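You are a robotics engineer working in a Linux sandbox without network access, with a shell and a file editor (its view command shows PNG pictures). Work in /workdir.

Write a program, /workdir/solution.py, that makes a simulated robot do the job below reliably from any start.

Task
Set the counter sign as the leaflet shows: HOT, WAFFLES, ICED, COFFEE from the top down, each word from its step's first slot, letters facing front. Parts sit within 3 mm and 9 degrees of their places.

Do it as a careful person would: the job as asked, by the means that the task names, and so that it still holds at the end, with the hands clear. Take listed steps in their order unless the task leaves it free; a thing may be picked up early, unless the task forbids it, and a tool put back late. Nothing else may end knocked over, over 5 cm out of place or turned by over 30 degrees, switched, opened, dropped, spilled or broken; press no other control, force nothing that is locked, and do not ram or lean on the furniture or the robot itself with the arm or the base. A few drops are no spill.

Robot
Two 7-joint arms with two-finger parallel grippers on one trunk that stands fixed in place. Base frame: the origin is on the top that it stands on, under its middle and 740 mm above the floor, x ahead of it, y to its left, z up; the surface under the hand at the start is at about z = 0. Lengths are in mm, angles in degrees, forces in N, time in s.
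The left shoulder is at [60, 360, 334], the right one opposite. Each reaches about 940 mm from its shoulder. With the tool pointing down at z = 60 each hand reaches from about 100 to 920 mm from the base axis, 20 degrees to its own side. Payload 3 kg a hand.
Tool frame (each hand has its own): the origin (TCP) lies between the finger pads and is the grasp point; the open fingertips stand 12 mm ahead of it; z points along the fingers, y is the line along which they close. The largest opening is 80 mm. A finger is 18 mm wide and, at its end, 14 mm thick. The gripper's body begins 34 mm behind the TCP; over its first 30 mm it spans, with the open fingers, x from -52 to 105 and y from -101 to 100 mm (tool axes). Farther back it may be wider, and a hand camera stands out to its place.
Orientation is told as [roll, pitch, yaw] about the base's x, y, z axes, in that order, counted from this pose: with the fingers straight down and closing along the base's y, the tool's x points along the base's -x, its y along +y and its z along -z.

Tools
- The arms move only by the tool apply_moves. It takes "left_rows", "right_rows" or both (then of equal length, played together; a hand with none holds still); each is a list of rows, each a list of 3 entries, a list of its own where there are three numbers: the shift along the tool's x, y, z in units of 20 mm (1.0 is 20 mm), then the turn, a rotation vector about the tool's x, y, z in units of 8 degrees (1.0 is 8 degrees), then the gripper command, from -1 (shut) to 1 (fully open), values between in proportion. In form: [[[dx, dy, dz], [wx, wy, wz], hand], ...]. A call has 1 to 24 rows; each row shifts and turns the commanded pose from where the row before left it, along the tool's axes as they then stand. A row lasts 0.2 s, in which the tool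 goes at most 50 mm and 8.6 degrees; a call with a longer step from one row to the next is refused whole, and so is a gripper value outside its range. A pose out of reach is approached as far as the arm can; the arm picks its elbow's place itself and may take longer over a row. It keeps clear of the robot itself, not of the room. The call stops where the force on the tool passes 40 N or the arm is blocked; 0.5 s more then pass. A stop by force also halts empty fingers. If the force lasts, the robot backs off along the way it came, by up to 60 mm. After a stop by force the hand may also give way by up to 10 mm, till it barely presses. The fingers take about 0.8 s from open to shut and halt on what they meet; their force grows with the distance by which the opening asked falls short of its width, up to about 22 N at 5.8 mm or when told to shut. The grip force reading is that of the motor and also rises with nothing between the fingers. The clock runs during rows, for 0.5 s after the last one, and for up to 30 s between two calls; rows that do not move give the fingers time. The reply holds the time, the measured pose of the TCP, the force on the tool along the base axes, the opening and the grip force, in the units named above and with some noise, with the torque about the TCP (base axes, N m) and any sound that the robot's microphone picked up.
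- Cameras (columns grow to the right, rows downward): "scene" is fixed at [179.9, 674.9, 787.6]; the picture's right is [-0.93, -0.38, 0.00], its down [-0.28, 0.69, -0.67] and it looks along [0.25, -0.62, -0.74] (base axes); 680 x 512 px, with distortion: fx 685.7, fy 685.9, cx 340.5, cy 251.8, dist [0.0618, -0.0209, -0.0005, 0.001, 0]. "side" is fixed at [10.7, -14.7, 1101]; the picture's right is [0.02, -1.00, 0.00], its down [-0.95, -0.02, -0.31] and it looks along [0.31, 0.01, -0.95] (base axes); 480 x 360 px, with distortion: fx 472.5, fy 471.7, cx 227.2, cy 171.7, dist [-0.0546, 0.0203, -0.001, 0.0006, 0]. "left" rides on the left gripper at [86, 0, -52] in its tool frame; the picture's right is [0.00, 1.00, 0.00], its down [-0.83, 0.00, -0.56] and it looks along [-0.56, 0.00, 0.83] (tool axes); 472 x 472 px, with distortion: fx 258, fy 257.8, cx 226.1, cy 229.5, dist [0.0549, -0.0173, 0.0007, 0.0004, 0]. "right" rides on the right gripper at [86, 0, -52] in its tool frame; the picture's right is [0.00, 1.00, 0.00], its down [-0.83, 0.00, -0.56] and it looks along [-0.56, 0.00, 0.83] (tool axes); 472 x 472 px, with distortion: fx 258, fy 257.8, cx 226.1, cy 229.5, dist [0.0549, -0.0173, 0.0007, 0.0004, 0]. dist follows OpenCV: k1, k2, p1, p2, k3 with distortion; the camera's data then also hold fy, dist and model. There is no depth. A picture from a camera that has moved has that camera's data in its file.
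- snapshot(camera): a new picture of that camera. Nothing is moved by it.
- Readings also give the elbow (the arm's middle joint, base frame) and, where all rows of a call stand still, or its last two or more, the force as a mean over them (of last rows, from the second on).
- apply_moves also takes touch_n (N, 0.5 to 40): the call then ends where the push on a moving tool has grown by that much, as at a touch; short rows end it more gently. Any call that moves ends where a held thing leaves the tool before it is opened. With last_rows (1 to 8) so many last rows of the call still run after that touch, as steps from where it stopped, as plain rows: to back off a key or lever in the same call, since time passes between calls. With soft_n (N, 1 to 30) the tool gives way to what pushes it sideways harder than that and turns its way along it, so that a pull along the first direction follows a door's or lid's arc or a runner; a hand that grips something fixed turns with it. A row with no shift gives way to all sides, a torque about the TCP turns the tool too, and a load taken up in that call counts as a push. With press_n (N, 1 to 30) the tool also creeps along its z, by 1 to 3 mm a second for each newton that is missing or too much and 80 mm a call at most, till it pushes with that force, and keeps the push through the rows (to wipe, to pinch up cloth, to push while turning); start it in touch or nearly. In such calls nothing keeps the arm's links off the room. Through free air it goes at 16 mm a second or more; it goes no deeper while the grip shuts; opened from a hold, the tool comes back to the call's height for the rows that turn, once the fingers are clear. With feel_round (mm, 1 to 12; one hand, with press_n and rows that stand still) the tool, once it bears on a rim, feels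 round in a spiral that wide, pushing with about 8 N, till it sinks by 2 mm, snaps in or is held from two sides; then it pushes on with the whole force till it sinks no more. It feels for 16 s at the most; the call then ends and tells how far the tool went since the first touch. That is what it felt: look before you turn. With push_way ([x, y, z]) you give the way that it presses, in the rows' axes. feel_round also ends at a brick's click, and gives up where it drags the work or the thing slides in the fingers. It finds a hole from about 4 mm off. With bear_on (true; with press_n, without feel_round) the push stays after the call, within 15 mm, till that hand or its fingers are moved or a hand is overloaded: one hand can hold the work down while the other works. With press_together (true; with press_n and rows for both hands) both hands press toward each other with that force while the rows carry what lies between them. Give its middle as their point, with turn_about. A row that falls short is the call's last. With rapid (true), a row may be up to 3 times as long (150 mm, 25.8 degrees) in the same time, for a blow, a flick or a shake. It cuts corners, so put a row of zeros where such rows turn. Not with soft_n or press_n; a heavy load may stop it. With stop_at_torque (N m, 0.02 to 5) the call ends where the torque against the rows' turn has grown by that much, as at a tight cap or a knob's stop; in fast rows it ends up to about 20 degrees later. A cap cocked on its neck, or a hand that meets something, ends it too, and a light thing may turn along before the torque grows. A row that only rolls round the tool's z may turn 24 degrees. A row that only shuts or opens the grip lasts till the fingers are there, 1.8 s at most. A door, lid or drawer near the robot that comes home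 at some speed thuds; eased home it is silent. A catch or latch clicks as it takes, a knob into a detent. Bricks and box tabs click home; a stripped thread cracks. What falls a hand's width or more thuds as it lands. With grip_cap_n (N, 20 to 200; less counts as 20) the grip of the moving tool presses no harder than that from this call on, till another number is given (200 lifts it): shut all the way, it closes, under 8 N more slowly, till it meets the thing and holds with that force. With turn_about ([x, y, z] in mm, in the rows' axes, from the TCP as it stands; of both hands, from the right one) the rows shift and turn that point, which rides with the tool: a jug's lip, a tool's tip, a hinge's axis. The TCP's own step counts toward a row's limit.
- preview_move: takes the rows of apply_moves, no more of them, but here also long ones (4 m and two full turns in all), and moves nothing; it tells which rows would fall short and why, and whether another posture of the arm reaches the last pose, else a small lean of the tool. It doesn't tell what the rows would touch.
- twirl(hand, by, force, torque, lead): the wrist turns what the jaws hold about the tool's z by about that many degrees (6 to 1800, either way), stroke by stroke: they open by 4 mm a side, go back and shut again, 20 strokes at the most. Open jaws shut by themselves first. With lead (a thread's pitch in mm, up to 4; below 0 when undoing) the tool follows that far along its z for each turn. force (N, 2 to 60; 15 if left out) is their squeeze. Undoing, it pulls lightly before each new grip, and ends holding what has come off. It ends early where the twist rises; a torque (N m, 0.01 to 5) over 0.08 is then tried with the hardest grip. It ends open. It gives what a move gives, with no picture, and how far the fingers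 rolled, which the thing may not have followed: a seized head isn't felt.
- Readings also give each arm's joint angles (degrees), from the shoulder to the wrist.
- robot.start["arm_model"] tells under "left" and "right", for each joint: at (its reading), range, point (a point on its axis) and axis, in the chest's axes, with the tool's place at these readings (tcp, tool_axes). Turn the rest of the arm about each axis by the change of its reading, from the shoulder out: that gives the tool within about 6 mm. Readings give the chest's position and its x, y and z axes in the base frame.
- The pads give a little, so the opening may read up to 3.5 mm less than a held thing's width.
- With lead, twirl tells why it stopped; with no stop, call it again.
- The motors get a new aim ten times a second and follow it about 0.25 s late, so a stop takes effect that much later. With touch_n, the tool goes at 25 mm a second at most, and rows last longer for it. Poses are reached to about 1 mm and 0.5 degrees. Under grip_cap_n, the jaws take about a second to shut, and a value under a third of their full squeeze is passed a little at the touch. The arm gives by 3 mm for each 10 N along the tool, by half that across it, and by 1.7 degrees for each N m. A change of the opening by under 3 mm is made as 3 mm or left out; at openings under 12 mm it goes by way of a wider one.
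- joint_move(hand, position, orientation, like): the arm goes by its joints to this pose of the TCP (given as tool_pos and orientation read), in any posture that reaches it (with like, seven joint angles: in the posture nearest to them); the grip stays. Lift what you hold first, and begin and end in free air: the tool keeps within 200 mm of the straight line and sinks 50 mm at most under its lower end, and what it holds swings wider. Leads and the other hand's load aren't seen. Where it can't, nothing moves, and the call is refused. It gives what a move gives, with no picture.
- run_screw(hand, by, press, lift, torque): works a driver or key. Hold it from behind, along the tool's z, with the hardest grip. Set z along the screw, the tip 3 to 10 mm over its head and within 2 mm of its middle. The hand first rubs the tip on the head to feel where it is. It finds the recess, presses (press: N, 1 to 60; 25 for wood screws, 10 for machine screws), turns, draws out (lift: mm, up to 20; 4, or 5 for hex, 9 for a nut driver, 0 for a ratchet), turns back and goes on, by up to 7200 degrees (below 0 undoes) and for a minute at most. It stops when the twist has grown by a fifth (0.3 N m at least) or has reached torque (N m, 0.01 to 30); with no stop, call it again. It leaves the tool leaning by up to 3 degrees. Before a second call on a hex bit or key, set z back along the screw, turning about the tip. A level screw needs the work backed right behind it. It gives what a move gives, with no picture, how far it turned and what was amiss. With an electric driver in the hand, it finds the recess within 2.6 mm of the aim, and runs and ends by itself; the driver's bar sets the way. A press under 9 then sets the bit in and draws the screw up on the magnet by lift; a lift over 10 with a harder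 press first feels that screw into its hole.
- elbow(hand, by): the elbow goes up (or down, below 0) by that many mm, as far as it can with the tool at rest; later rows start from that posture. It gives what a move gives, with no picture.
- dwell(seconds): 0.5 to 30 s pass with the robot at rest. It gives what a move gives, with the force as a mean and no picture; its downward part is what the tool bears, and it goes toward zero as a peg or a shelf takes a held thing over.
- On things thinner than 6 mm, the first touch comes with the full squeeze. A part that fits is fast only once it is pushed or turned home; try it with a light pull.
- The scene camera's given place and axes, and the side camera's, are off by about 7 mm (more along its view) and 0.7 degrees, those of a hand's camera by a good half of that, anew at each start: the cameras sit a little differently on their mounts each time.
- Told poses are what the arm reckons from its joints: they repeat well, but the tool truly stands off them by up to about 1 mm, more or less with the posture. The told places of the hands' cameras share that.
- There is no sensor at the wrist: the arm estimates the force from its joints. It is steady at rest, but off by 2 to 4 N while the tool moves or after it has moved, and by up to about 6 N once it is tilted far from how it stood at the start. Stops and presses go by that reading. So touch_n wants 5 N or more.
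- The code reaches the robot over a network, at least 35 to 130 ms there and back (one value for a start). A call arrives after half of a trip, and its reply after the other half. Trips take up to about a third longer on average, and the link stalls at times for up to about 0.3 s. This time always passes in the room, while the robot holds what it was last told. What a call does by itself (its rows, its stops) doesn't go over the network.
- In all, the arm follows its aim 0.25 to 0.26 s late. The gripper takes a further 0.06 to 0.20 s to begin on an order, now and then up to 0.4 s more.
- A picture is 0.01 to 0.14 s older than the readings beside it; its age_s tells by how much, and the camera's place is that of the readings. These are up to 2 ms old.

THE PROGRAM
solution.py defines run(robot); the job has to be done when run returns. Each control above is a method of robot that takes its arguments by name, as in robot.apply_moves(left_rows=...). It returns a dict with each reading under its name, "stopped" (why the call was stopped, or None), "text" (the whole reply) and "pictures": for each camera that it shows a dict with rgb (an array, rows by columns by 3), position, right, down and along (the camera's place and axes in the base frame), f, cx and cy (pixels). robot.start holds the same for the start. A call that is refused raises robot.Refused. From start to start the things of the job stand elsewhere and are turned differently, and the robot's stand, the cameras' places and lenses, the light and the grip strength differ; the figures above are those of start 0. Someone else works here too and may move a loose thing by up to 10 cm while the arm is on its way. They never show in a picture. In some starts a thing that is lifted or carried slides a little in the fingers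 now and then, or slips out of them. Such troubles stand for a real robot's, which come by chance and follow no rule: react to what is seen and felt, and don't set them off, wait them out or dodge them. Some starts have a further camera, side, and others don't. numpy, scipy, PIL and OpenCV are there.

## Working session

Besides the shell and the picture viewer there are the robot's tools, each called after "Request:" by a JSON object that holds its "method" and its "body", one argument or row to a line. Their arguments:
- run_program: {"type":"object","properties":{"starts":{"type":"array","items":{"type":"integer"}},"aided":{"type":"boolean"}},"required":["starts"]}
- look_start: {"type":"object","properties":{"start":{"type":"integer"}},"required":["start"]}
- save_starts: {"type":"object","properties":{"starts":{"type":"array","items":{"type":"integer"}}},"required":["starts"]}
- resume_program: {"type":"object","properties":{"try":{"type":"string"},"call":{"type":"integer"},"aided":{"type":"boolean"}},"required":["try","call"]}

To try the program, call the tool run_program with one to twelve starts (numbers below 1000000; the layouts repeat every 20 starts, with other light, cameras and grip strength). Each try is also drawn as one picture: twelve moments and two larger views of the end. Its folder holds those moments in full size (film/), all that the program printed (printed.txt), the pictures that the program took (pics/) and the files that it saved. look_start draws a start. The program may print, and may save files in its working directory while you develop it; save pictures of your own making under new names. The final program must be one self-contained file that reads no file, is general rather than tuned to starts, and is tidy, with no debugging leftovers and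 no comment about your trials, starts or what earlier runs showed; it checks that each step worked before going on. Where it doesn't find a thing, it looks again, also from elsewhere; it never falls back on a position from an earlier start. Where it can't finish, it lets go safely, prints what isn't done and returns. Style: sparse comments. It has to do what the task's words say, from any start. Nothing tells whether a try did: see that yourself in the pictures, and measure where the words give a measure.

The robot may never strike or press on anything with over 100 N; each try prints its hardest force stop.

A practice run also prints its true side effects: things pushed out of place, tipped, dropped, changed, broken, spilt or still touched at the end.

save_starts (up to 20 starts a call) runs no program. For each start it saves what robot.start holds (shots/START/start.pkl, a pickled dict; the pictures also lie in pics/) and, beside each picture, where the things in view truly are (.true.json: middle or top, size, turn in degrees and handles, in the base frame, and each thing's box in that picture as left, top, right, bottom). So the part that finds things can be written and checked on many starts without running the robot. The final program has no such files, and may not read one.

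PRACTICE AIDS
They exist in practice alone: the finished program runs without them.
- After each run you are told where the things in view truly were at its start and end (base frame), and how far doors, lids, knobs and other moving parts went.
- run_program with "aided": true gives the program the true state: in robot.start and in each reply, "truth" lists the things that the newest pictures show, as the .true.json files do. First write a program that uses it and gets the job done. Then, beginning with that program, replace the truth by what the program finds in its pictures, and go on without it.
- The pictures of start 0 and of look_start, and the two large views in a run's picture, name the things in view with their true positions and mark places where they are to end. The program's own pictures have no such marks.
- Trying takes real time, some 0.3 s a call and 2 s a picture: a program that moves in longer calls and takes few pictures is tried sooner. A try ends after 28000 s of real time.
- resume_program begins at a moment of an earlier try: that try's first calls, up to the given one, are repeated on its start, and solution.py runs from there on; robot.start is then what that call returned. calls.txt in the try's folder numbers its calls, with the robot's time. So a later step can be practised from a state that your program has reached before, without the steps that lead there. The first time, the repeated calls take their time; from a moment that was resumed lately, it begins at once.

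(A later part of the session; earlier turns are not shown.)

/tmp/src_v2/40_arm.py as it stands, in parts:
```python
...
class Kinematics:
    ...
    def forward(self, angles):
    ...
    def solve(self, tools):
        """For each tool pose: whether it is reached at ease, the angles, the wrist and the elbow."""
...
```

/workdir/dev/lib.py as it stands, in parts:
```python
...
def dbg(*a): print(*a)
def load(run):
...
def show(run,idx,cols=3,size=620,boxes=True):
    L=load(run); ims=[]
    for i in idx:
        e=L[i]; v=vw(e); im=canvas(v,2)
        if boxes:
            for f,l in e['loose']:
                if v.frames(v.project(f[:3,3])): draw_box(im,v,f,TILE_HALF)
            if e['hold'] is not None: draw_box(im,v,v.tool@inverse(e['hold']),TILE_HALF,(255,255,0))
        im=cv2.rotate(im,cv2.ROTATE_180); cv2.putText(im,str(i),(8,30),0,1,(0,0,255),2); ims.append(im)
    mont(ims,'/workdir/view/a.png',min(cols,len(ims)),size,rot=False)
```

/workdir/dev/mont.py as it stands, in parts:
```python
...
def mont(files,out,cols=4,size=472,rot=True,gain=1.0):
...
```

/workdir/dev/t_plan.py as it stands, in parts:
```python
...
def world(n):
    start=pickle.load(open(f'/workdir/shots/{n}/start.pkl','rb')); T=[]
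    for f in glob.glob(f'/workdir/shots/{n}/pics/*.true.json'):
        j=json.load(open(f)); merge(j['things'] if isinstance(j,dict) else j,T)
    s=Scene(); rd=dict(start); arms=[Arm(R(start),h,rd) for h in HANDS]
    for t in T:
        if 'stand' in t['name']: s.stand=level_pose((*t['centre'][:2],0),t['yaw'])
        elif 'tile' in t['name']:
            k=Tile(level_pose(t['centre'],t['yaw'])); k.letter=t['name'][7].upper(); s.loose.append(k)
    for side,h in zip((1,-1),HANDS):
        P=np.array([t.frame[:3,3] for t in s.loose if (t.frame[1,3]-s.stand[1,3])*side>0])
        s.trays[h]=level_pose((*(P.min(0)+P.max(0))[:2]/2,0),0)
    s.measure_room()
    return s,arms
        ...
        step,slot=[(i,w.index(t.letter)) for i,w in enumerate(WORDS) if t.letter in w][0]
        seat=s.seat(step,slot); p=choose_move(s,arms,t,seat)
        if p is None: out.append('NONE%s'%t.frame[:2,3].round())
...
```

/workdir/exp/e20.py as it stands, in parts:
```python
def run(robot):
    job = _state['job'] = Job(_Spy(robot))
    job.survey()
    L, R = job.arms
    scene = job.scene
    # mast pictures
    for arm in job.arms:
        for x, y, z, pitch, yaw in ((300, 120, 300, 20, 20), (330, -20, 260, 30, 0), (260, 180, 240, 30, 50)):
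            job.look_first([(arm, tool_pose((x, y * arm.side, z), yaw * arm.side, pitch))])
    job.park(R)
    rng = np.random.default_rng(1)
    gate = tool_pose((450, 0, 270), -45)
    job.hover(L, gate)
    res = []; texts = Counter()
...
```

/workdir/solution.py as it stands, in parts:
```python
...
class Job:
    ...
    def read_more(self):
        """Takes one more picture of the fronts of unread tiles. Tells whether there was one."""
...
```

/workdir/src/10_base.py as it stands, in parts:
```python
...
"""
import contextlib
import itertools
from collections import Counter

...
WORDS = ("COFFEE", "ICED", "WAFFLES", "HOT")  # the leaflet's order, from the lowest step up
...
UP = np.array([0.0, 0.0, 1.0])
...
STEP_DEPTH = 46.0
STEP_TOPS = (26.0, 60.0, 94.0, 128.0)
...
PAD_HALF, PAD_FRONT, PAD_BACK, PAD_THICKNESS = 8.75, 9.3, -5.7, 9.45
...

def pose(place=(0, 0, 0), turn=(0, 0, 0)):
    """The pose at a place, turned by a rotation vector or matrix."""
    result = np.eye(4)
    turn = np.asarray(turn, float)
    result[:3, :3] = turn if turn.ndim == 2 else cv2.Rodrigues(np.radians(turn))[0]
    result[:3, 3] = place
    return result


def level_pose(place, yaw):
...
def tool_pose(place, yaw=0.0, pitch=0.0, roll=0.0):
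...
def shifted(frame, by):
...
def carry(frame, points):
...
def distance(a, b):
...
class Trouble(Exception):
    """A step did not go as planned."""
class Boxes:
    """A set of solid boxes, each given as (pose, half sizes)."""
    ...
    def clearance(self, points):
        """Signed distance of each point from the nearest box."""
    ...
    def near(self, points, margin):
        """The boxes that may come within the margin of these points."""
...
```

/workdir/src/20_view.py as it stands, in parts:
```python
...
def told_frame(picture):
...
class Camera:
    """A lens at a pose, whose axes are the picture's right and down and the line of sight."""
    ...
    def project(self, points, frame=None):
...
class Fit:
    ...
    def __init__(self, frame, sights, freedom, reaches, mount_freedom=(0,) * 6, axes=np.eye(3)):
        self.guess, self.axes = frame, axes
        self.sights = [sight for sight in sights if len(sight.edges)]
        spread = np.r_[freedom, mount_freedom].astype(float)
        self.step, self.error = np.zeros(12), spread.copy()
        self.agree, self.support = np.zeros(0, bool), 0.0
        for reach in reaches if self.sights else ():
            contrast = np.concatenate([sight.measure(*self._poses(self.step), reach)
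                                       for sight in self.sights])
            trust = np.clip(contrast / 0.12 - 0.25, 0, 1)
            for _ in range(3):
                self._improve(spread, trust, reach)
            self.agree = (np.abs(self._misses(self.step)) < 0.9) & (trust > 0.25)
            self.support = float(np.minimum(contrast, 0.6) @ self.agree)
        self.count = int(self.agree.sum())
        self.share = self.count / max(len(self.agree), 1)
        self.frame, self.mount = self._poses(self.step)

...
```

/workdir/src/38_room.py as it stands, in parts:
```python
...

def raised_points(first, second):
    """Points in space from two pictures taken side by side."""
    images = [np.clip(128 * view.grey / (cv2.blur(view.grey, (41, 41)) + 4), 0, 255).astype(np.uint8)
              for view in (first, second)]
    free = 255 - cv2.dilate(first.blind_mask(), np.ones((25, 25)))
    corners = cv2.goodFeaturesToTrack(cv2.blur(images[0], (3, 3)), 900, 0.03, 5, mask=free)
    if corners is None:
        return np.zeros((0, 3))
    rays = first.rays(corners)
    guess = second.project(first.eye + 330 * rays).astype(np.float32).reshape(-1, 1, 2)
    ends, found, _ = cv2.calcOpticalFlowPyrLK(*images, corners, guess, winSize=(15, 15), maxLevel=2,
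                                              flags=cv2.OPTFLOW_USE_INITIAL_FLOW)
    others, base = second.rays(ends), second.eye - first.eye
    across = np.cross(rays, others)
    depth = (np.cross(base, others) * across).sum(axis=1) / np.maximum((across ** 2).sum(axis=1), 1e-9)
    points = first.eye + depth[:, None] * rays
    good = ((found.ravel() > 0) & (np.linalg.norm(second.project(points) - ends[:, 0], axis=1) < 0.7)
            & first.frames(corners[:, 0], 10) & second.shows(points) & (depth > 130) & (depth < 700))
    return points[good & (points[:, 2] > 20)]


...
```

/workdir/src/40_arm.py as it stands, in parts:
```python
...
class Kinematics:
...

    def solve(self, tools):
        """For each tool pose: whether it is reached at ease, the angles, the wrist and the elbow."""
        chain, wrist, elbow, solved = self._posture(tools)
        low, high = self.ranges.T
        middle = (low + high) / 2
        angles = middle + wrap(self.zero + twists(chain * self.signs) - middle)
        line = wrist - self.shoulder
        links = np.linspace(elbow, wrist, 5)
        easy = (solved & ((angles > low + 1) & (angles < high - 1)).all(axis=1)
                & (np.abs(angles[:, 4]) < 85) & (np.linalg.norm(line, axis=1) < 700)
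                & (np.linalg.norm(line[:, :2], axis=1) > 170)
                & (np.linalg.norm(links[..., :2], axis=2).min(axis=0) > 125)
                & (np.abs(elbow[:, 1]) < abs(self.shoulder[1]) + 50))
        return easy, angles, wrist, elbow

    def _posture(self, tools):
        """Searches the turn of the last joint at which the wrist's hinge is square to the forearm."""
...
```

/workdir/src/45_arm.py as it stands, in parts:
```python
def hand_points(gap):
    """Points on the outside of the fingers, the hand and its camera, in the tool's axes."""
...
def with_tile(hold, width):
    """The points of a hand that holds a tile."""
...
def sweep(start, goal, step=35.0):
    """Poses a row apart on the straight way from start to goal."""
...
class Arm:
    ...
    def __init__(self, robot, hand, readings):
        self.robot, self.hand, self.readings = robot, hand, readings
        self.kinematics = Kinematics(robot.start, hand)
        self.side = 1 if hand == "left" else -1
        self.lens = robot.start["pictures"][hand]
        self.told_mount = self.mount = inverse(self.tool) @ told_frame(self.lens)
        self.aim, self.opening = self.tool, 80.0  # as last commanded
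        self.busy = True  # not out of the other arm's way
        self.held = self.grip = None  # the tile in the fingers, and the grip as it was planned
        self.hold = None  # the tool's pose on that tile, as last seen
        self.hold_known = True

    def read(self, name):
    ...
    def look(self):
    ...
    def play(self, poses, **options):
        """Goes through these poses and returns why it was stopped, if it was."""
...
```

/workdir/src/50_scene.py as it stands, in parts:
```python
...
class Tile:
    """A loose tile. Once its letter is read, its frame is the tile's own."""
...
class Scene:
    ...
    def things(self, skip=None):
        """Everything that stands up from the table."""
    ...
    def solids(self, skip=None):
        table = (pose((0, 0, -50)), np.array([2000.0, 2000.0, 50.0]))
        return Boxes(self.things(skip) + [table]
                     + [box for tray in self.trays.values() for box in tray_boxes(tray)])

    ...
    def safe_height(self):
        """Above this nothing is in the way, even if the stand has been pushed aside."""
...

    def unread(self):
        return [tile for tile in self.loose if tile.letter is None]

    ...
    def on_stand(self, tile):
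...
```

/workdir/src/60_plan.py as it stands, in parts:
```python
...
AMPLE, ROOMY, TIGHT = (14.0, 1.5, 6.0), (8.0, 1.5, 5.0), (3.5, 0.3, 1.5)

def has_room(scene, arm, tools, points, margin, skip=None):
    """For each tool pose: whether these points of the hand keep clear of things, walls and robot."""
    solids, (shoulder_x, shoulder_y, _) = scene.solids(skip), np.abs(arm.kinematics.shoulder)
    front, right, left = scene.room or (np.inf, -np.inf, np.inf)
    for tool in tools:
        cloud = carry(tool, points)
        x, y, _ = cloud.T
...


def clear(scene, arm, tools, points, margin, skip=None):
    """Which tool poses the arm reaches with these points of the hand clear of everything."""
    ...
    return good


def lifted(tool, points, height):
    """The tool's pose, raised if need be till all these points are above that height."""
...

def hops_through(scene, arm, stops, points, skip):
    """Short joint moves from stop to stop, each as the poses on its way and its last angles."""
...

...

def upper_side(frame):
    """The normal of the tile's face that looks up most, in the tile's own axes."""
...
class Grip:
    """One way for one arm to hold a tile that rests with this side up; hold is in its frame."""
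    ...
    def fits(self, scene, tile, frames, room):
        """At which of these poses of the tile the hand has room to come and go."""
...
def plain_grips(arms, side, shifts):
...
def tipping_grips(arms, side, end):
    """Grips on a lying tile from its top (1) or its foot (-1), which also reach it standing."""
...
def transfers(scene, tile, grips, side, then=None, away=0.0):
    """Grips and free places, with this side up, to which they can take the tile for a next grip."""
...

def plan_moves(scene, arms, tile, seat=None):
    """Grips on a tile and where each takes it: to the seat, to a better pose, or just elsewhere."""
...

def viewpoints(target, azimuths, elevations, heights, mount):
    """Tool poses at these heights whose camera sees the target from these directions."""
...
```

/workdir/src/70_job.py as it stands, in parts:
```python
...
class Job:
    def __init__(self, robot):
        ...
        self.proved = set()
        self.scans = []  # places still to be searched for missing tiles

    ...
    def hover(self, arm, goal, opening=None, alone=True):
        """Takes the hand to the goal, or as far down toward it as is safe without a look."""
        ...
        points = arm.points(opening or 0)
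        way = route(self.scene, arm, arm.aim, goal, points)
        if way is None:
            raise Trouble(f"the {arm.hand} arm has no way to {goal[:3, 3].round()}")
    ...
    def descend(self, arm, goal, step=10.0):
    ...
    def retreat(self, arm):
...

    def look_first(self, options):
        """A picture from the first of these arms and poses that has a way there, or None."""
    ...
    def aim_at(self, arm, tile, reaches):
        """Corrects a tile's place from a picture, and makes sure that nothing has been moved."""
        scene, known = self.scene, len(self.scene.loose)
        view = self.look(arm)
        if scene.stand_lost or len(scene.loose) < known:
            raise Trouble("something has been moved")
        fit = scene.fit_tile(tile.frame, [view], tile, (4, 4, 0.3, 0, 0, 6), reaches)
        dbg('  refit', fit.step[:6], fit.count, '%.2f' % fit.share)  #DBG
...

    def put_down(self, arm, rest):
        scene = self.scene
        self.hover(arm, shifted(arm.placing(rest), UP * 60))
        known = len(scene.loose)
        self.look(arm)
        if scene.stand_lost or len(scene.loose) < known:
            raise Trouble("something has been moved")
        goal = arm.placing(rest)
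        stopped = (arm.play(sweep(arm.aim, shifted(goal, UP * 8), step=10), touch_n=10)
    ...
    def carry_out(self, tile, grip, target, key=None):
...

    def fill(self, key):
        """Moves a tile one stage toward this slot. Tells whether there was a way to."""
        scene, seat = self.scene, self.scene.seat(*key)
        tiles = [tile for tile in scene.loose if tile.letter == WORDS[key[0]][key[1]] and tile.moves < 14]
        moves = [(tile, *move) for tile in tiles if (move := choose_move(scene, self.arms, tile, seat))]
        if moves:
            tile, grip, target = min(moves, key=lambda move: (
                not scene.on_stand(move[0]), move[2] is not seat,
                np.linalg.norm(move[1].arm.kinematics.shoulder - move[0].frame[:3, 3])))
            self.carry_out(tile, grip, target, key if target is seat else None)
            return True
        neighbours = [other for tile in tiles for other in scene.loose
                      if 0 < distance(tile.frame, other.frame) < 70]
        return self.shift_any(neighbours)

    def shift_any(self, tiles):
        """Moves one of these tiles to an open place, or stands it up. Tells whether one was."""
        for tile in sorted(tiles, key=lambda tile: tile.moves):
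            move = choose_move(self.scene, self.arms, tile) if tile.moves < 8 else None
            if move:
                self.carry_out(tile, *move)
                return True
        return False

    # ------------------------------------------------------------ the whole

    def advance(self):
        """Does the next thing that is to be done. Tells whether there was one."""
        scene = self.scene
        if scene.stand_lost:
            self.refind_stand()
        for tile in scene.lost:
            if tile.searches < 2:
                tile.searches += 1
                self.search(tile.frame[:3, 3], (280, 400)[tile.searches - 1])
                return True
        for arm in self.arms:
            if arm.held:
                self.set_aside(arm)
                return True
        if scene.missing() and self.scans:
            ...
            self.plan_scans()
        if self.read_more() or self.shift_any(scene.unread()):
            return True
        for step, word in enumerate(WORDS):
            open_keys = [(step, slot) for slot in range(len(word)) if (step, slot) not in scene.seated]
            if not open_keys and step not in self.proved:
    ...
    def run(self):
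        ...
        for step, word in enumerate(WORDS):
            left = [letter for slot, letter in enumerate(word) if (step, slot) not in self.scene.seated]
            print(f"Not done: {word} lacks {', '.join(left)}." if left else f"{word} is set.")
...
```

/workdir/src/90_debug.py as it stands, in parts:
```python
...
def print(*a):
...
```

```bash
cd /workdir; cp -r src /tmp/src_v3; python3 - <<'E'
import re
def sub(f,a,b):
    s=open(f).read(); assert s.count(a)==1,(f,a,s.count(a)); open(f,'w').write(s.replace(a,b))
sub('src/40_arm.py','''    def solve(self, tools):
        """For each tool pose: whether it is reached at ease, the angles, the wrist and the elbow."""''','''    def solve(self, tools, slack=0.0):
        """For each tool pose: whether it is reached at ease, the angles, the wrist and the elbow."""''')
sub('src/40_arm.py','''        line = wrist - self.shoulder
        links = np.linspace(elbow, wrist, 5)
        easy = (solved & ((angles > low + 1) & (angles < high - 1)).all(axis=1)
                & (np.abs(angles[:, 4]) < 85) & (np.linalg.norm(line, axis=1) < 700)
                & (np.linalg.norm(line[:, :2], axis=1) > 170)
                & (np.linalg.norm(links[..., :2], axis=2).min(axis=0) > 125)
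                & (np.abs(elbow[:, 1]) < abs(self.shoulder[1]) + 50))
        return easy, angles, wrist, elbow
''','''        line = wrist - self.shoulder
        flange = tools[:, :3, 3] - 200 * tools[:, :3, 2]
        degrees = [np.minimum(angles - low, high - angles).min(axis=1) - 1.5, 85 - np.abs(angles[:, 4])]
        lengths = [700 - np.linalg.norm(line, axis=1), spread(line) - 170,
                   spread(np.linspace(elbow, wrist, 5)).min(axis=0) - 125,  # from the camera mast
                   spread(flange - self.shoulder * (1, -1, 1)) - 203,  # from the other arm
                   abs(self.shoulder[1]) + 50 - np.abs(elbow[:, 1])]
        easy = solved & (np.min(degrees, axis=0) > -slack / 5) & (np.min(lengths, axis=0) > -slack)
        return easy, angles, wrist, elbow
''')
sub('src/10_base.py','''def pose(place=''','''def spread(v):
    """The length of vectors as seen from above."""
    return np.hypot(v[..., 0], v[..., 1])


def pose(place=''')
sub('src/20_view.py','''        spread = np.r_[freedom, mount_freedom].astype(float)
        self.step, self.error = np.zeros(12), spread.copy()''','''        play = np.r_[freedom, mount_freedom].astype(float)
        self.step, self.error = np.zeros(12), play.copy()''')
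s=open('src/20_view.py').read().replace('spread','play'); open('src/20_view.py','w').write(s)
sub('src/50_scene.py','''        table = (pose((0, 0, -50)), np.array([2000.0, 2000.0, 50.0]))
        return Boxes(self.things(skip) + [table]
''','''        return Boxes(self.things(skip) + FIXTURES
''')
sub('src/38_room.py','''def raised_points''','''FIXTURES = [(pose((0, 0, -50)), np.array([2000.0, 2000.0, 50.0])),  # the table
            (pose((0, 0, 35)), np.array([55.0, 55.0, 35.0])),  # the robot's camera mast
            (pose((-30, 0, 55)), np.array([105.0, 35.0, 55.0])),
            (pose((-50, 0, 450), (0, -8, 0)), np.array([35.0, 35.0, 400.0]))]


def raised_points''')
s=open('src/60_plan.py').read()
a=s.index('def has_room'); b=s.index('def clear(')
s=s[:a]+'''
def has_room(scene, arm, tools, points, margin, skip=None, slack=0.0):
    """For each tool pose: whether these points of the hand keep clear of things, walls and robot."""
    solids, column = scene.solids(skip), np.abs(arm.kinematics.shoulder)
    front, right, left = scene.room or (np.inf, -np.inf, np.inf)
    for tool in tools:
        cloud = carry(tool, points)
        x, y, _ = cloud.T
        free = min(spread(np.c_[x, np.abs(y)] - column[:2]).min() - 108,
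                   front - x.max(), y.min() - right, left - y.max())
        yield free > -slack and (solids.near(cloud, np.max(margin)).clearance(cloud) > margin - slack).all()


'''+s[b:]
a=s.index('def hops_through'); b=s.index('def upper_side')
s=s[:a]+'''def hops_through(scene, arm, stops, points, skip, slack):
    """Short joint moves from stop to stop, each as the poses on its way and its last angles."""
    easy, postures, _, _ = arm.kinematics.solve(np.array(stops), slack)
    if not easy[1:].all():
        return None
    hops = []
    for start, end, first, last in zip(stops, stops[1:], postures, postures[1:]):
        count = int(max(distance(start, end) / 250, np.abs(last - first).max() / 100)) + 1
        angles = np.linspace(first, last, 8 * count + 1)[1:]
        tools = [arm.kinematics.forward(posture) for posture in angles[:-1]] + [end]
        if (min(carry(tool, points)[:, 2].min() for tool in tools) < scene.safe_height() - slack / 2
                or not all(has_room(scene, arm, tools[not hops:], points, 10.0, skip, slack))):
            return None
        hops += [(tools[i:i + 8], angles[i + 7]) for i in range(0, len(tools), 8)]
    return hops


def route(scene, arm, start, goal, points, skip=None, slack=0.0):
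    """A pose to rise to and the hops that lead from there to above the goal, or None."""
    under_other_hand = (max(start[2, 3], goal[2, 3]) > 400
                        and min(start[1, 3] * arm.side, goal[1, 3] * arm.side) < -100)
    for heights, detour in itertools.product(((4, 30, 60), (100, 160)), range(5)):
        for height in scene.safe_height() + np.array(heights):
            first, last = (lifted(tool, points, height) for tool in (start, goal))
            out, back = (shifted(tool, (80, 0, 0)) for tool in (first, last))
            vias = ([], [arm.gate], [out], [back], [out, arm.gate, back])[detour]
            if under_other_hand and detour not in (1, 4):
                continue
            if distance(first, start) < 1 or arm.kinematics.solve(first[None], slack)[0][0]:
                hops = hops_through(scene, arm, [first, *vias, last], points, skip, slack)
                if hops:
                    return first, hops
    return None


'''+s[b:]
a=s.index('def plan_moves'); b=s.index('def viewpoints')
s=s[:a]+'''def seating_grips(scene, arms, seat=None):
    """The grips with which a tile can be set into this seat."""
    grips = [Grip(arm, UP, yaw) for arm in arms for yaw in (0, 180)]
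    return [grip for grip in grips if seat is None or (
        grip.fits(scene, None, seat, TIGHT)[0]
        and route(scene, grip.arm, grip.arm.gate, seat @ grip.hold, with_tile(grip.hold, grip.width)))]


def plan_moves(scene, arms, tile, seating, seat=None):
    """Grips on a tile and where each takes it: to the seat, to a better pose, or just elsewhere."""
    arms = sorted(arms, key=lambda arm: np.linalg.norm(arm.kinematics.shoulder - tile.frame[:3, 3]))
    seating = sorted(seating, key=lambda grip: arms.index(grip.arm))
    side = upper_side(tile.frame)
    if side[2] > 0:
        tips = []
    elif side[2] == 0:
        tips = [(tipping_grips(arms, side, 1), UP, seating)]
    else:
        tips = [(tipping_grips(arms, flank, -1), flank, tipping_grips(arms, flank, 1))
                for flank in np.array([(1, 0, 0), (-1, 0, 0), (0, -1, 0), (0, 1, 0)])]
    for room in (ROOMY, TIGHT):
        def usable(grips):
            return [grip for grip in grips if grip.fits(scene, tile, tile.frame, room)[0]]

        if seat is not None and not tips:
            yield from ((grip, seat) for grip in usable(seating))
        if tile.moves >= 7:
            continue
        for grips, new_side, then in tips:
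            yield from itertools.islice(transfers(scene, tile, usable(grips), new_side, then), 4)
        grips = usable(plain_grips(arms, side, [0])) or usable(plain_grips(arms, side, [-1, 1]))
        then = [grip for tip in tips[:2] for grip in tip[0]] or seating
        yield from itertools.islice(transfers(scene, tile, grips, side, then, 70 * (seat is None)), 12)


def choose_move(scene, arms, tile, seating, seat=None):
    """The first planned move that has a way and has not gone wrong yet, or else least often."""
    failed = []
    for grip, target in plan_moves(scene, arms, tile, seating, seat):
        arm, start = grip.arm, tile.frame @ grip.hold
        if (tile.failures[grip.key] < 3
                and route(scene, arm, arm.gate, start, hand_points(grip.width + AMPLE[0]), tile)
                and route(scene, arm, start, target @ grip.hold, with_tile(grip.hold, grip.width), tile)):
            if not tile.failures[grip.key]:
                return grip, target
            failed.append((grip, target))
    return min(failed, key=lambda move: tile.failures[move[0].key], default=None)


def plan_push(scene, arms, keys):
    """An arm, its pose at a riser and the least push backward that brings these slots in reach."""
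    moved = copy.copy(scene)
    for way in (15, 25, 35, 45, 60):
        moved.stand = scene.stand @ pose((0, way, 0))
        if all(seating_grips(moved, arms, moved.seat(*key)) for key in keys):
            break
    else:
        return None
    for step, yaw, arm in itertools.product((2, 1, 3), (90, -90), arms):
        hold = tool_pose((0, (step - 2) * STEP_DEPTH - PAD_HALF - 5, STEP_TOPS[step] - 5), yaw)
        if all(clear(state, arm, [shifted(state.stand @ hold, UP * up) for up in (0, 30, 70)],
                     hand_points(80), 2.0).all() for state in (scene, moved)):
            return arm, scene.stand @ hold, way
    return None


'''+s[b:]
open('src/60_plan.py','w').write(s)
sub('src/10_base.py','import contextlib\n','import contextlib\nimport copy\n')
sub('src/45_arm.py','''        self.lens = robot''','''        self.gate = tool_pose((450, 0, 270), -45 * self.side)  # in free air before the robot
        self.lens = robot''')
sub('src/70_job.py','''        way = route(self.scene, arm, arm.aim, goal, points)
''','''        way = (route(self.scene, arm, arm.aim, goal, points)
               or route(self.scene, arm, arm.aim, goal, points, slack=6.0))
''')
s=open('src/70_job.py').read()
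a=s.index('    def fill(self'); b=s.index('    # ------------------------------------------------------------ the whole')
s=s[:a]+'''    def fill(self, key):
        """Moves a tile one stage toward this slot. Tells whether there was a way to."""
        scene, seat = self.scene, self.scene.seat(*key)
        seating = seating_grips(scene, self.arms, seat)
        if not seating:
            return self.push_stand(key[0])
        tiles = [tile for tile in scene.loose if tile.letter == WORDS[key[0]][key[1]]]
        moves = [(tile, *move) for tile in tiles if (move := choose_move(scene, self.arms, tile, seating, seat))]
        if moves:
            tile, grip, target = min(moves, key=lambda move: (
                not scene.on_stand(move[0]), move[2] is not seat,
                np.linalg.norm(move[1].arm.kinematics.shoulder - move[0].frame[:3, 3])))
            self.carry_out(tile, grip, target, key if target is seat else None)
            return True
        neighbours = [other for tile in tiles for other in scene.loose
                      if 0 < distance(tile.frame, other.frame) < 90]
        return self.shift_any(neighbours, 1)

    def shift_any(self, tiles, limit):
        """Moves one of these tiles to an open place, or stands it up. Tells whether one was."""
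        for tile in sorted(tiles, key=lambda tile: tile.moves):
            move = tile.moves < limit and choose_move(self.scene, self.arms, tile, seating_grips(self.scene, self.arms))
            if move:
                self.carry_out(tile, *move)
                return True
        return False

    def push_stand(self, step):
        """Eases the stand back where it has come too close to the robot. Tells whether it did."""
        plan = self.pushes < 3 and plan_push(self.scene, self.arms, self.scene.open_slots(step))
        if plan:
            arm, tool, way = plan
            dbg('PUSH', arm.hand, tool[:3, 3], way)  #DBG
            self.pushes += 1
            self.hover(arm, tool, 80.0)
            self.check_scene(arm)
            self.descend(arm, tool)
            back, self.scene.stand_lost = self.scene.stand[:3, 1], True
            arm.play(sweep(arm.aim, shifted(tool, back * (way + 8)), step=3), touch_n=25)
            dbg('  pushed', arm.tool[:3, 3], arm.read('ft_force'))  #DBG
            arm.move(shifted(arm.aim, -4 * back))
            self.retreat(arm)
        return bool(plan)

'''+s[b:]
s=s.replace('''        self.scans = []  # places''','''        self.pushes = 0
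        self.scans = []  # places''')
s=s.replace("self.shift_any(scene.unread())","self.shift_any(scene.unread(), 5)")
s=s.replace("open_keys = [(step, slot) for slot in range(len(word)) if (step, slot) not in scene.seated]","open_keys = scene.open_slots(step)")
s=s.replace('''        for step, word in enumerate(WORDS):
            open_keys''','''        for step in range(len(WORDS)):
            open_keys''')
s=s.replace('''left = [letter for slot, letter in enumerate(word) if (step, slot) not in self.scene.seated]''','''left = [word[slot] for _, slot in self.scene.open_slots(step)]''')
s=s.replace('''        scene, known = self.scene, len(self.scene.loose)
        view = self.look(arm)
        if scene.stand_lost or len(scene.loose) < known:
            raise Trouble("something has been moved")
        fit =''','''        scene, view = self.scene, self.check_scene(arm)
        fit =''')
s=s.replace('''        known = len(scene.loose)
        self.look(arm)
        if scene.stand_lost or len(scene.loose) < known:
            raise Trouble("something has been moved")
''','''        self.check_scene(arm)
''').replace('''    def put_down(self, arm, rest):
        scene = self.scene
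''','''    def put_down(self, arm, rest):
''')
s=s.replace('''    def look_first(self''','''    def check_scene(self, arm):
        """Takes a picture, and gives up the step in hand if it shows that something has moved."""
        known, view = len(self.scene.loose), self.look(arm)
        if self.scene.stand_lost or len(self.scene.loose) < known:
            raise Trouble("something has been moved")
        return view

    def look_first(self''')
s=s.replace('''"""Corrects a tile's place from a picture, and makes sure that nothing has been moved."""''','''"""Corrects a tile's place from a picture."""''')
open('src/70_job.py','w').write(s)
sub('src/50_scene.py','''    def unread(self):''','''    def open_slots(self, step):
        return [(step, slot) for slot in range(len(WORDS[step])) if (step, slot) not in self.seated]

    def unread(self):''')
sub('dev/t_plan.py','p=choose_move(s,arms,t,seat)','p=choose_move(s,arms,t,seating_grips(s,arms,seat),seat)')
E
./build.sh; cd dev; python3 t_plan.py | cut -c1-200
```

```text
1879 solution.py
0 15 1.6s [260 309]r26/0 [ 268 -373]l26/0
1 15 2.9s [350 450]l14/20 [253 410]l26/35 [ 254 -297]l26/0
2 15 1.6s [ 268 -373]l26/0
3 15 4.0s [ 247 -317]l26/20 [ 344 -410]r14/20 [ 245 -377]r26/35
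4 15 2.1s [272 401]r14/20
5 15 2.7s [ 268 -363]l26/0 [ 368 -453]r14/0 [ 268 -423]r26/35 [ 468 -363]r14/0
6 15 3.1s [ 263 -316]l26/0 [242 299]r26/20 [ 363 -406]r14/20 [ 263 -376]l26/0 [ 463 -316]r26/0
7 15 3.4s [ 211 -318]l26/20 [239 307]r26/20 [ 313 -406]r26/20 [ 213 -378]l26/20 [ 310 -226]l14/0 [ 210 -258]l26/20
8 15 1.4s [ 252 -323]l26/20
9 15 2.8s [ 255 -333]l26/20 [ 352 -426]r14/20 [ 253 -393]r26/35 [430 216]l14/0
10 15 1.6s [ 268 -373]l26/0 [ 468 -313]r26/0
11 15 1.2s [ 268 -373]l26/0
12 15 1.2s [274 410]r14/20
13 15 2.1s [ 235 -318]l26/20 [242 318]r26/20 [ 331 -412]r26/20 [ 232 -378]l26/20
14 15 3.6s [ 218 -313]l26/20 [229 303]r26/20 [ 318 -403]r26/20 [ 218 -373]l26/20 [ 379 -364]r14/0 [ 218 -253]l26/20 [ 418 -373]r26/0
15 15 2.2s [ 254 -312]l26/20 [262 317]r26/0 [ 355 -401]r14/20 [ 255 -372]l26/20
16 15 3.3s [ 218 -313]l26/20 [189 307]l26/52 [ 318 -403]r26/20 [ 218 -373]l26/20 [ 318 -223]l14/0 [ 418 -313]r26/0 [ 218 -253]l26/20 [287 155]r14/0
17 15 1.1s [ 268 -373]l26/0
18 15 1.4s [ 268 -373]l26/0
19 15 1.1s [263 395]r26/0
```

```bash
cd /workdir/dev; cat > t_push.py <<'E'
from t_plan import *
s,arms=world(7); s.loose=[]
for yaw in (-90,-100,7):
  print('yaw',yaw)
  for x in (189,205,225,245,265,290,350,430,500):
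    row=[]
    for y in (-150,-110,-70,-35,0,35,80,130):
        s.stand=level_pose((x,y,0),yaw); s.seated={}; txt=''
        for step in range(4):
            keys=s.open_slots(step)
            bad=[k for k in keys if not seating_grips(s,arms,s.seat(*k))]
            if bad:
                p=plan_push(s,arms,keys)
                txt+='%d:%s '%(step,'NONE' if p is None else '%s%d'%(p[0].hand[0],p[2]))
                if p: s.stand=s.stand@pose((0,p[2],0))
            for k in keys: s.seated[k]=Tile(s.seat(*k))
        row.append('%-12s'%(txt or '.'))
    print(x,' '.join(row),flush=True)
E
timeout 560 python3 t_push.py
```

```text
yaw -90
189 0:NONE 2:l15  0:l60        0:l60        0:l60        0:l60        0:l60        0:r60        0:NONE 1:r45 
205 0:NONE       0:l45        0:l45        0:l45        0:l45        0:l45        0:l45        0:NONE 1:r35 
225 0:l45        0:l25        0:l25        0:l25        0:l25        0:l25        0:l25        0:r60       
245 0:l25        0:l15        0:l15        0:l15        0:l15        0:l15        0:l15        0:r35       
265 0:l15        .            .            .            .            .            .            0:r15       
290 .            .            .            .            .            .            .            .           
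350 .            .            .            .            .            .            .            .           
430 .            .            .            .            .            .            .            .           
500 3:NONE       3:NONE       3:NONE       3:NONE       3:NONE       3:NONE       3:NONE       3:NONE      
yaw -100
189 0:NONE 2:l45  0:l60        0:l60        0:l60        0:NONE       0:NONE       0:NONE       0:NONE 1:r35 
205 0:NONE 2:l25  0:l35        0:l45        0:l45        0:l60        0:l60        0:r60        0:r60       
225 0:l60        0:l15        0:l25        0:l25        0:l35        0:l35        0:l35        0:r45       
245 0:l25        .            .            0:l15        0:l15        0:l15        0:l15        0:r25       
265 .            .            .            .            .            .            .            0:r15       
290 .            .            .            .            .            .            .            .           
350 .            .            .            .            .            .            .            .           
430 .            .            .            .            .            .            .            .           
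500 3:NONE       3:NONE       3:NONE       3:NONE       3:NONE       3:NONE       3:NONE       3:NONE      
yaw 7
189 0:NONE 1:NONE 2:NONE 3:NONE  0:NONE 1:NONE 2:NONE 3:NONE  0:NONE 1:NONE 2:l45 3:NONE  0:NONE 1:l60 2:NONE 3:NONE  0:NONE 1:l15 2:NONE 3:NONE  0:NONE 2:NONE 3:NONE  0:NONE 1:NONE 2:NONE 3:NONE  0:NONE 1:NONE 2:NONE 3:NONE 
205 0:NONE 1:NONE 2:NONE 3:NONE  0:NONE 1:NONE 2:NONE 3:NONE  0:NONE 1:NONE 2:l45 3:NONE  0:NONE 1:l60 2:NONE 3:NONE  0:NONE 1:l15 2:NONE 3:NONE  0:NONE 2:NONE 3:NONE  0:NONE 1:NONE 2:NONE 3:NONE  0:NONE 1:NONE 2:NONE 3:NONE 
225 0:NONE 1:NONE 2:NONE 3:NONE  0:NONE 1:NONE 2:NONE 3:NONE  0:NONE 1:NONE 2:l35 3:NONE  0:NONE 1:l35 3:NONE  3:NONE       2:NONE 3:NONE  2:NONE 3:NONE  1:NONE 2:NONE 3:NONE 
245 0:NONE 1:NONE 2:l35  0:l25        .            .            .            .            3:NONE       2:NONE 3:NONE 
265 0:l45        .            .            .            .            .            .            3:NONE      
290 0:l15        .            .            .            .            .            .            .           
350 .            .            .            .            .            .            .            .           
430 .            .            .            .            .            .            .            .           
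500 .            .            .            .            .            .            .            .           
```

```bash
cd /workdir/dev; python3 - <<'E'
from t_plan import *
ims=[]
for n in (6,7,9,11,13,15,4,14,16):
    st=pickle.load(open(f'/workdir/shots/{n}/start.pkl','rb')); s,_=world(n)
    p=st['pictures']['scene']; c=Camera(p,told_frame(p)); k=2
    im=p['rgb'][...,::-1]; im=(255*np.clip(im/np.percentile(im,99),0,1)**.6).astype(np.uint8)
    im=cv2.resize(im,None,fx=k,fy=k,interpolation=cv2.INTER_CUBIC)
    for x,col in ((600,(0,255,0)),(700,(0,0,255)),(800,(255,0,0))):
        pts=c.project(np.array([(x,y,0) for y in range(-700,701,50)],float))*k
        cv2.polylines(im,[pts.astype(np.int32)],False,col,1)
    cv2.putText(im,'%d front %.0f stand %.0f'%(n,s.room[0],s.stand[0,3]),(5,45),0,1.5,(0,0,255),3); ims.append(im)
mont(ims,'/workdir/view/a.png',3,620,rot=False)
E
```

```text
(no output)
```

View /workdir/view/a.png

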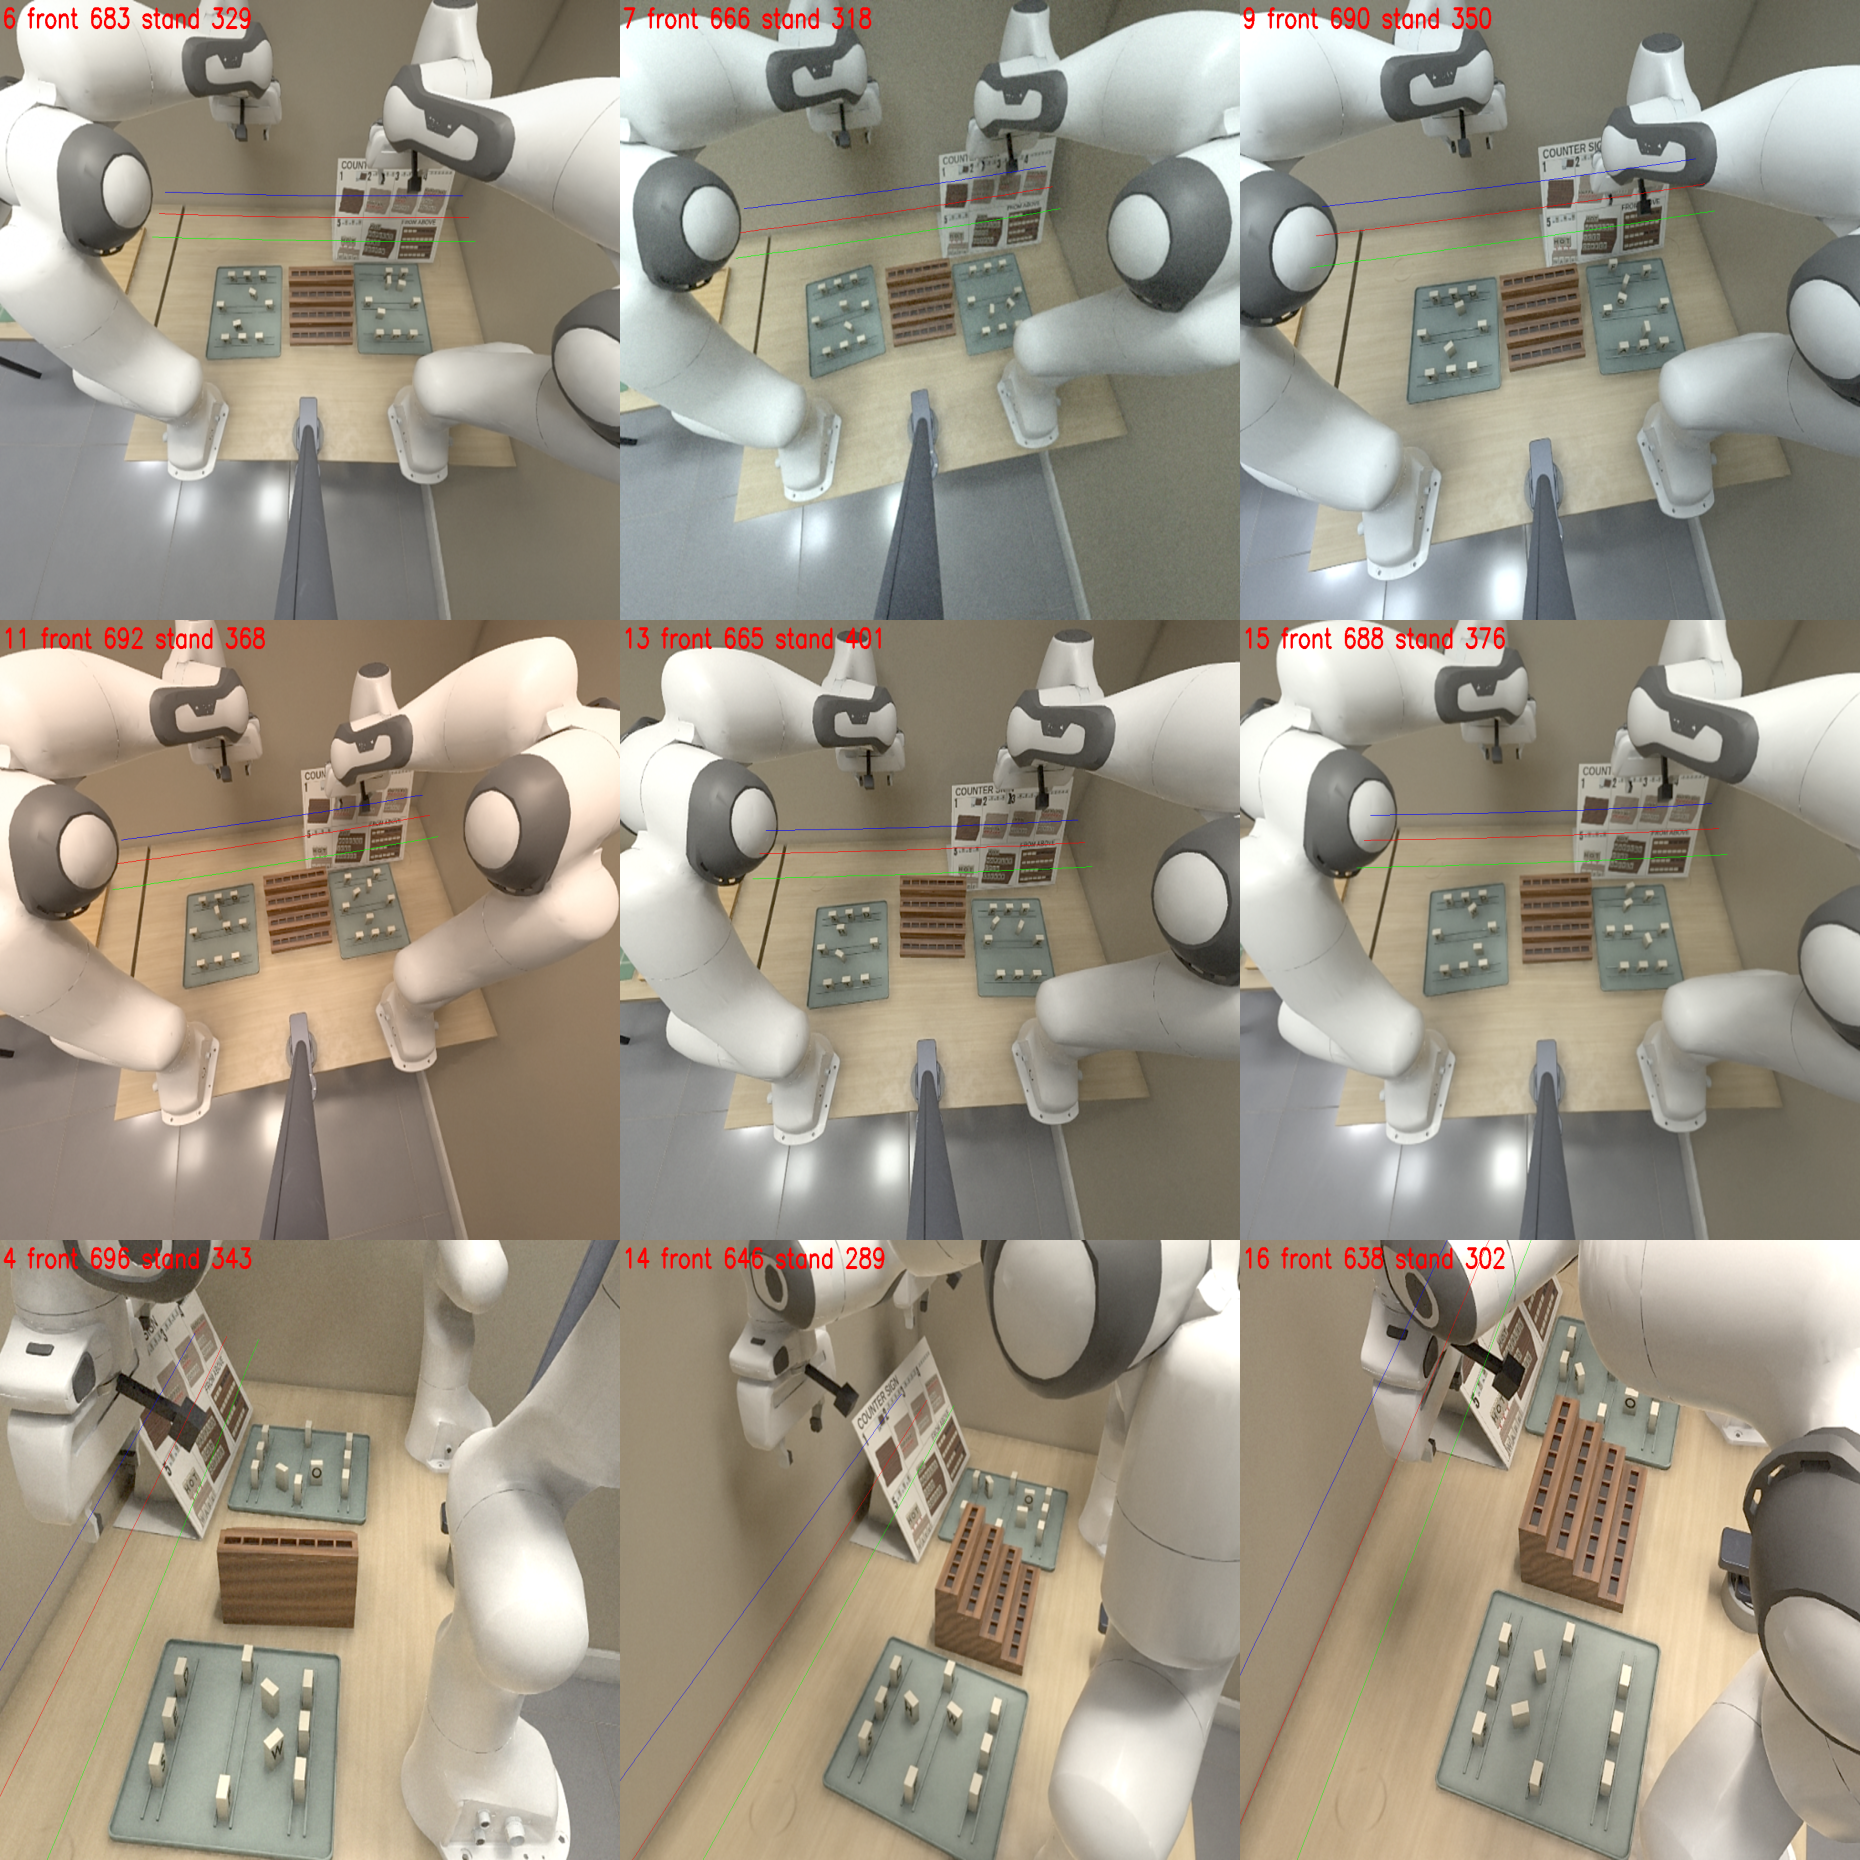

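```bash
cd /workdir; cat > exp/e21.py <<'E'

_survey = Job.survey
def survey(self):
    _survey(self)
    while self.read_more(): pass
    arm, scene = self.arms[0], self.scene
    tool = scene.stand @ tool_pose((0, 92 + 9 + 6, 112), -90)
    self.hover(arm, tool, 80.0); self.descend(arm, tool)
    way = scene.stand[0, 3] - 215 + 6
    st = arm.play(sweep(arm.aim, shifted(tool, -way * scene.stand[:3, 1]), step=4))
    dbg('DRAG', st, arm.read('ft_force'))
    self.retreat(arm)
Job.survey = survey
_adv = Job.advance
def advance(self):
    if len(self.scene.seated) >= 8: return False
    return _adv(self)
Job.advance = advance
E
cat src/*.py exp/e21.py > solution.py
```

```text
(no output)
```

Request:
{"method": "run_program", "body": {
  "starts": [54,47],
  "aided": true
}}

```text
start 54: the program ran to its end; ended at 531 s after 351 calls; force stops 2, the hardest at 40 N; side effects: none; picture: runs/021_start54/film.png
truly, at the start (base frame, mm): sign stand middle [289.0, -35.0, 64.0], turned -89.0 degrees; letter c tile middle [225.0, 183.0, 26.0], turned -92.0 degrees; letter o tile middle [218.0, -313.0, 26.0], turned -90.0 degrees; letter f tile middle [330.0, 330.0, 26.0], turned -92.0 degrees; letter f tile middle [229.0, 303.0, 26.0], turned -92.0 degrees; letter e tile middle [427.0, 237.0, 26.0], turned -92.0 degrees; letter e tile middle [318.0, -403.0, 26.0], turned -90.0 degrees; letter i tile middle [218.0, -373.0, 26.0], turned -90.0 degrees; letter c tile middle [318.0, -223.0, 26.0], turned -90.0 degrees; letter e tile middle [379.0, -364.0, 26.0], turned 131.0 degrees; letter d tile middle [425.0, 177.0, 26.0], turned -92.0 degrees; letter w tile middle [294.0, 214.0, 26.0], turned 160.0 degrees; letter a tile middle [218.0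, -253.0, 26.0], turned -90.0 degrees; letter f tile middle [418.0, -253.0, 26.0], turned -90.0 degrees; letter f tile middle [418.0, -373.0, 26.0], turned -90.0 degrees; letter l tile middle [324.0, 150.0, 26.0], turned -92.0 degrees
truly, at the end (base frame, mm): sign stand middle [231.0, -38.0, 64.0], turned -89.0 degrees; letter c tile middle [207.0, 23.0, 72.0], turned -88.0 degrees; letter o tile middle [274.0, -271.0, 26.0], turned -88.0 degrees; letter f tile middle [330.0, 330.0, 26.0], turned -92.0 degrees; letter f tile middle [229.0, 303.0, 26.0], turned -92.0 degrees; letter e tile middle [163.0, -70.0, 38.0], turned -88.0 degrees; letter e tile middle [318.0, -403.0, 26.0], turned -90.0 degrees; letter i tile middle [206.0, 55.0, 72.0], turned -89.0 degrees; letter c tile middle [318.0, -223.0, 26.0], turned -90.0 degrees; letter e tile middle [208.0, -8.0, 72.0], turned -89.0 degrees; letter d tile middle [208.0, -38.0, 72.0], turned -89.0 degrees; letter w tile middle [252.0, 56.0, 106.0], turned -89.0 degrees; letter a tile middle [218.0, -253.0, 26.0], turned -90.0 degrees; letter f tile middle [253.0, -6.0, 106.0], turned -89.0 degrees; letter f tile middle [418.0, -373.0, 26.0], turned -90.0 degrees; letter l tile middle [324.0, 150.0, 26.0], turned -92.0 degrees
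Not done: COFFEE lacks C, O, F, F.
Not done: WAFFLES lacks A, F, L, E, S.
Not done: HOT lacks H, O, T.
 530.6 END seated 8 calls 348 real 239 cpu 35 sounds 0 troubles 1 feel 0

start 47: the program ran to its end; ended at 527 s after 338 calls; force stops 2, the hardest at 40 N; side effects: none; picture: runs/021_start47/film.png
truly, at the start (base frame, mm): sign stand middle [318.0, -38.0, 64.0], turned -90.0 degrees; letter c tile middle [254.0, 188.0, 26.0], turned -83.0 degrees; letter o tile middle [211.0, -318.0, 26.0], turned -89.0 degrees; letter f tile middle [335.0, 349.0, 26.0], turned -83.0 degrees; letter f tile middle [239.0, 307.0, 26.0], turned -83.0 degrees; letter e tile middle [445.0, 272.0, 26.0], turned -83.0 degrees; letter e tile middle [313.0, -406.0, 26.0], turned -89.0 degrees; letter i tile middle [213.0, -378.0, 26.0], turned -89.0 degrees; letter c tile middle [310.0, -226.0, 26.0], turned -89.0 degrees; letter e tile middle [411.0, -314.0, 26.0], turned -89.0 degrees; letter d tile middle [453.0, 213.0, 26.0], turned -83.0 degrees; letter w tile middle [372.0, 252.0, 26.0], turned 90.0 degrees; letter a tile middle [210.0, -258.0, 26.0], turned -89.0 degrees; letter f tile middle [410.0, -254.0, 26.0], turned -89.0 degrees; letter f tile middle [412.0, -374.0, 26.0], turned -89.0 degrees; letter l tile middle [357.0, 170.0, 26.0], turned -83.0 degrees
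truly, at the end (base frame, mm): sign stand middle [245.0, -39.0, 64.0], turned -91.0 degrees; letter c tile middle [223.0, 24.0, 72.0], turned -91.0 degrees; letter o tile middle [211.0, -318.0, 26.0], turned -89.0 degrees; letter f tile middle [335.0, 349.0, 26.0], turned -83.0 degrees; letter f tile middle [239.0, 307.0, 26.0], turned -83.0 degrees; letter e tile middle [175.0, -69.0, 38.0], turned -91.0 degrees; letter e tile middle [313.0, -406.0, 26.0], turned -89.0 degrees; letter i tile middle [223.0, 54.0, 72.0], turned -91.0 degrees; letter c tile middle [310.0, -226.0, 26.0], turned -89.0 degrees; letter e tile middle [222.0, -7.0, 72.0], turned -91.0 degrees; letter d tile middle [222.0, -39.0, 72.0], turned -91.0 degrees; letter w tile middle [269.0, 54.0, 106.0], turned -91.0 degrees; letter a tile middle [269.0, 22.0, 106.0], turned -91.0 degrees; letter f tile middle [410.0, -254.0, 26.0], turned -89.0 degrees; letter f tile middle [412.0, -374.0, 26.0], turned -89.0 degrees; letter l tile middle [357.0, 170.0, 26.0], turned -83.0 degrees
Not done: COFFEE lacks C, O, F, F.
Not done: WAFFLES lacks F, F, L, E, S.
Not done: HOT lacks H, O, T.
 527.0 END seated 8 calls 334 real 234 cpu 31 sounds 0 troubles 1 feel 0
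```

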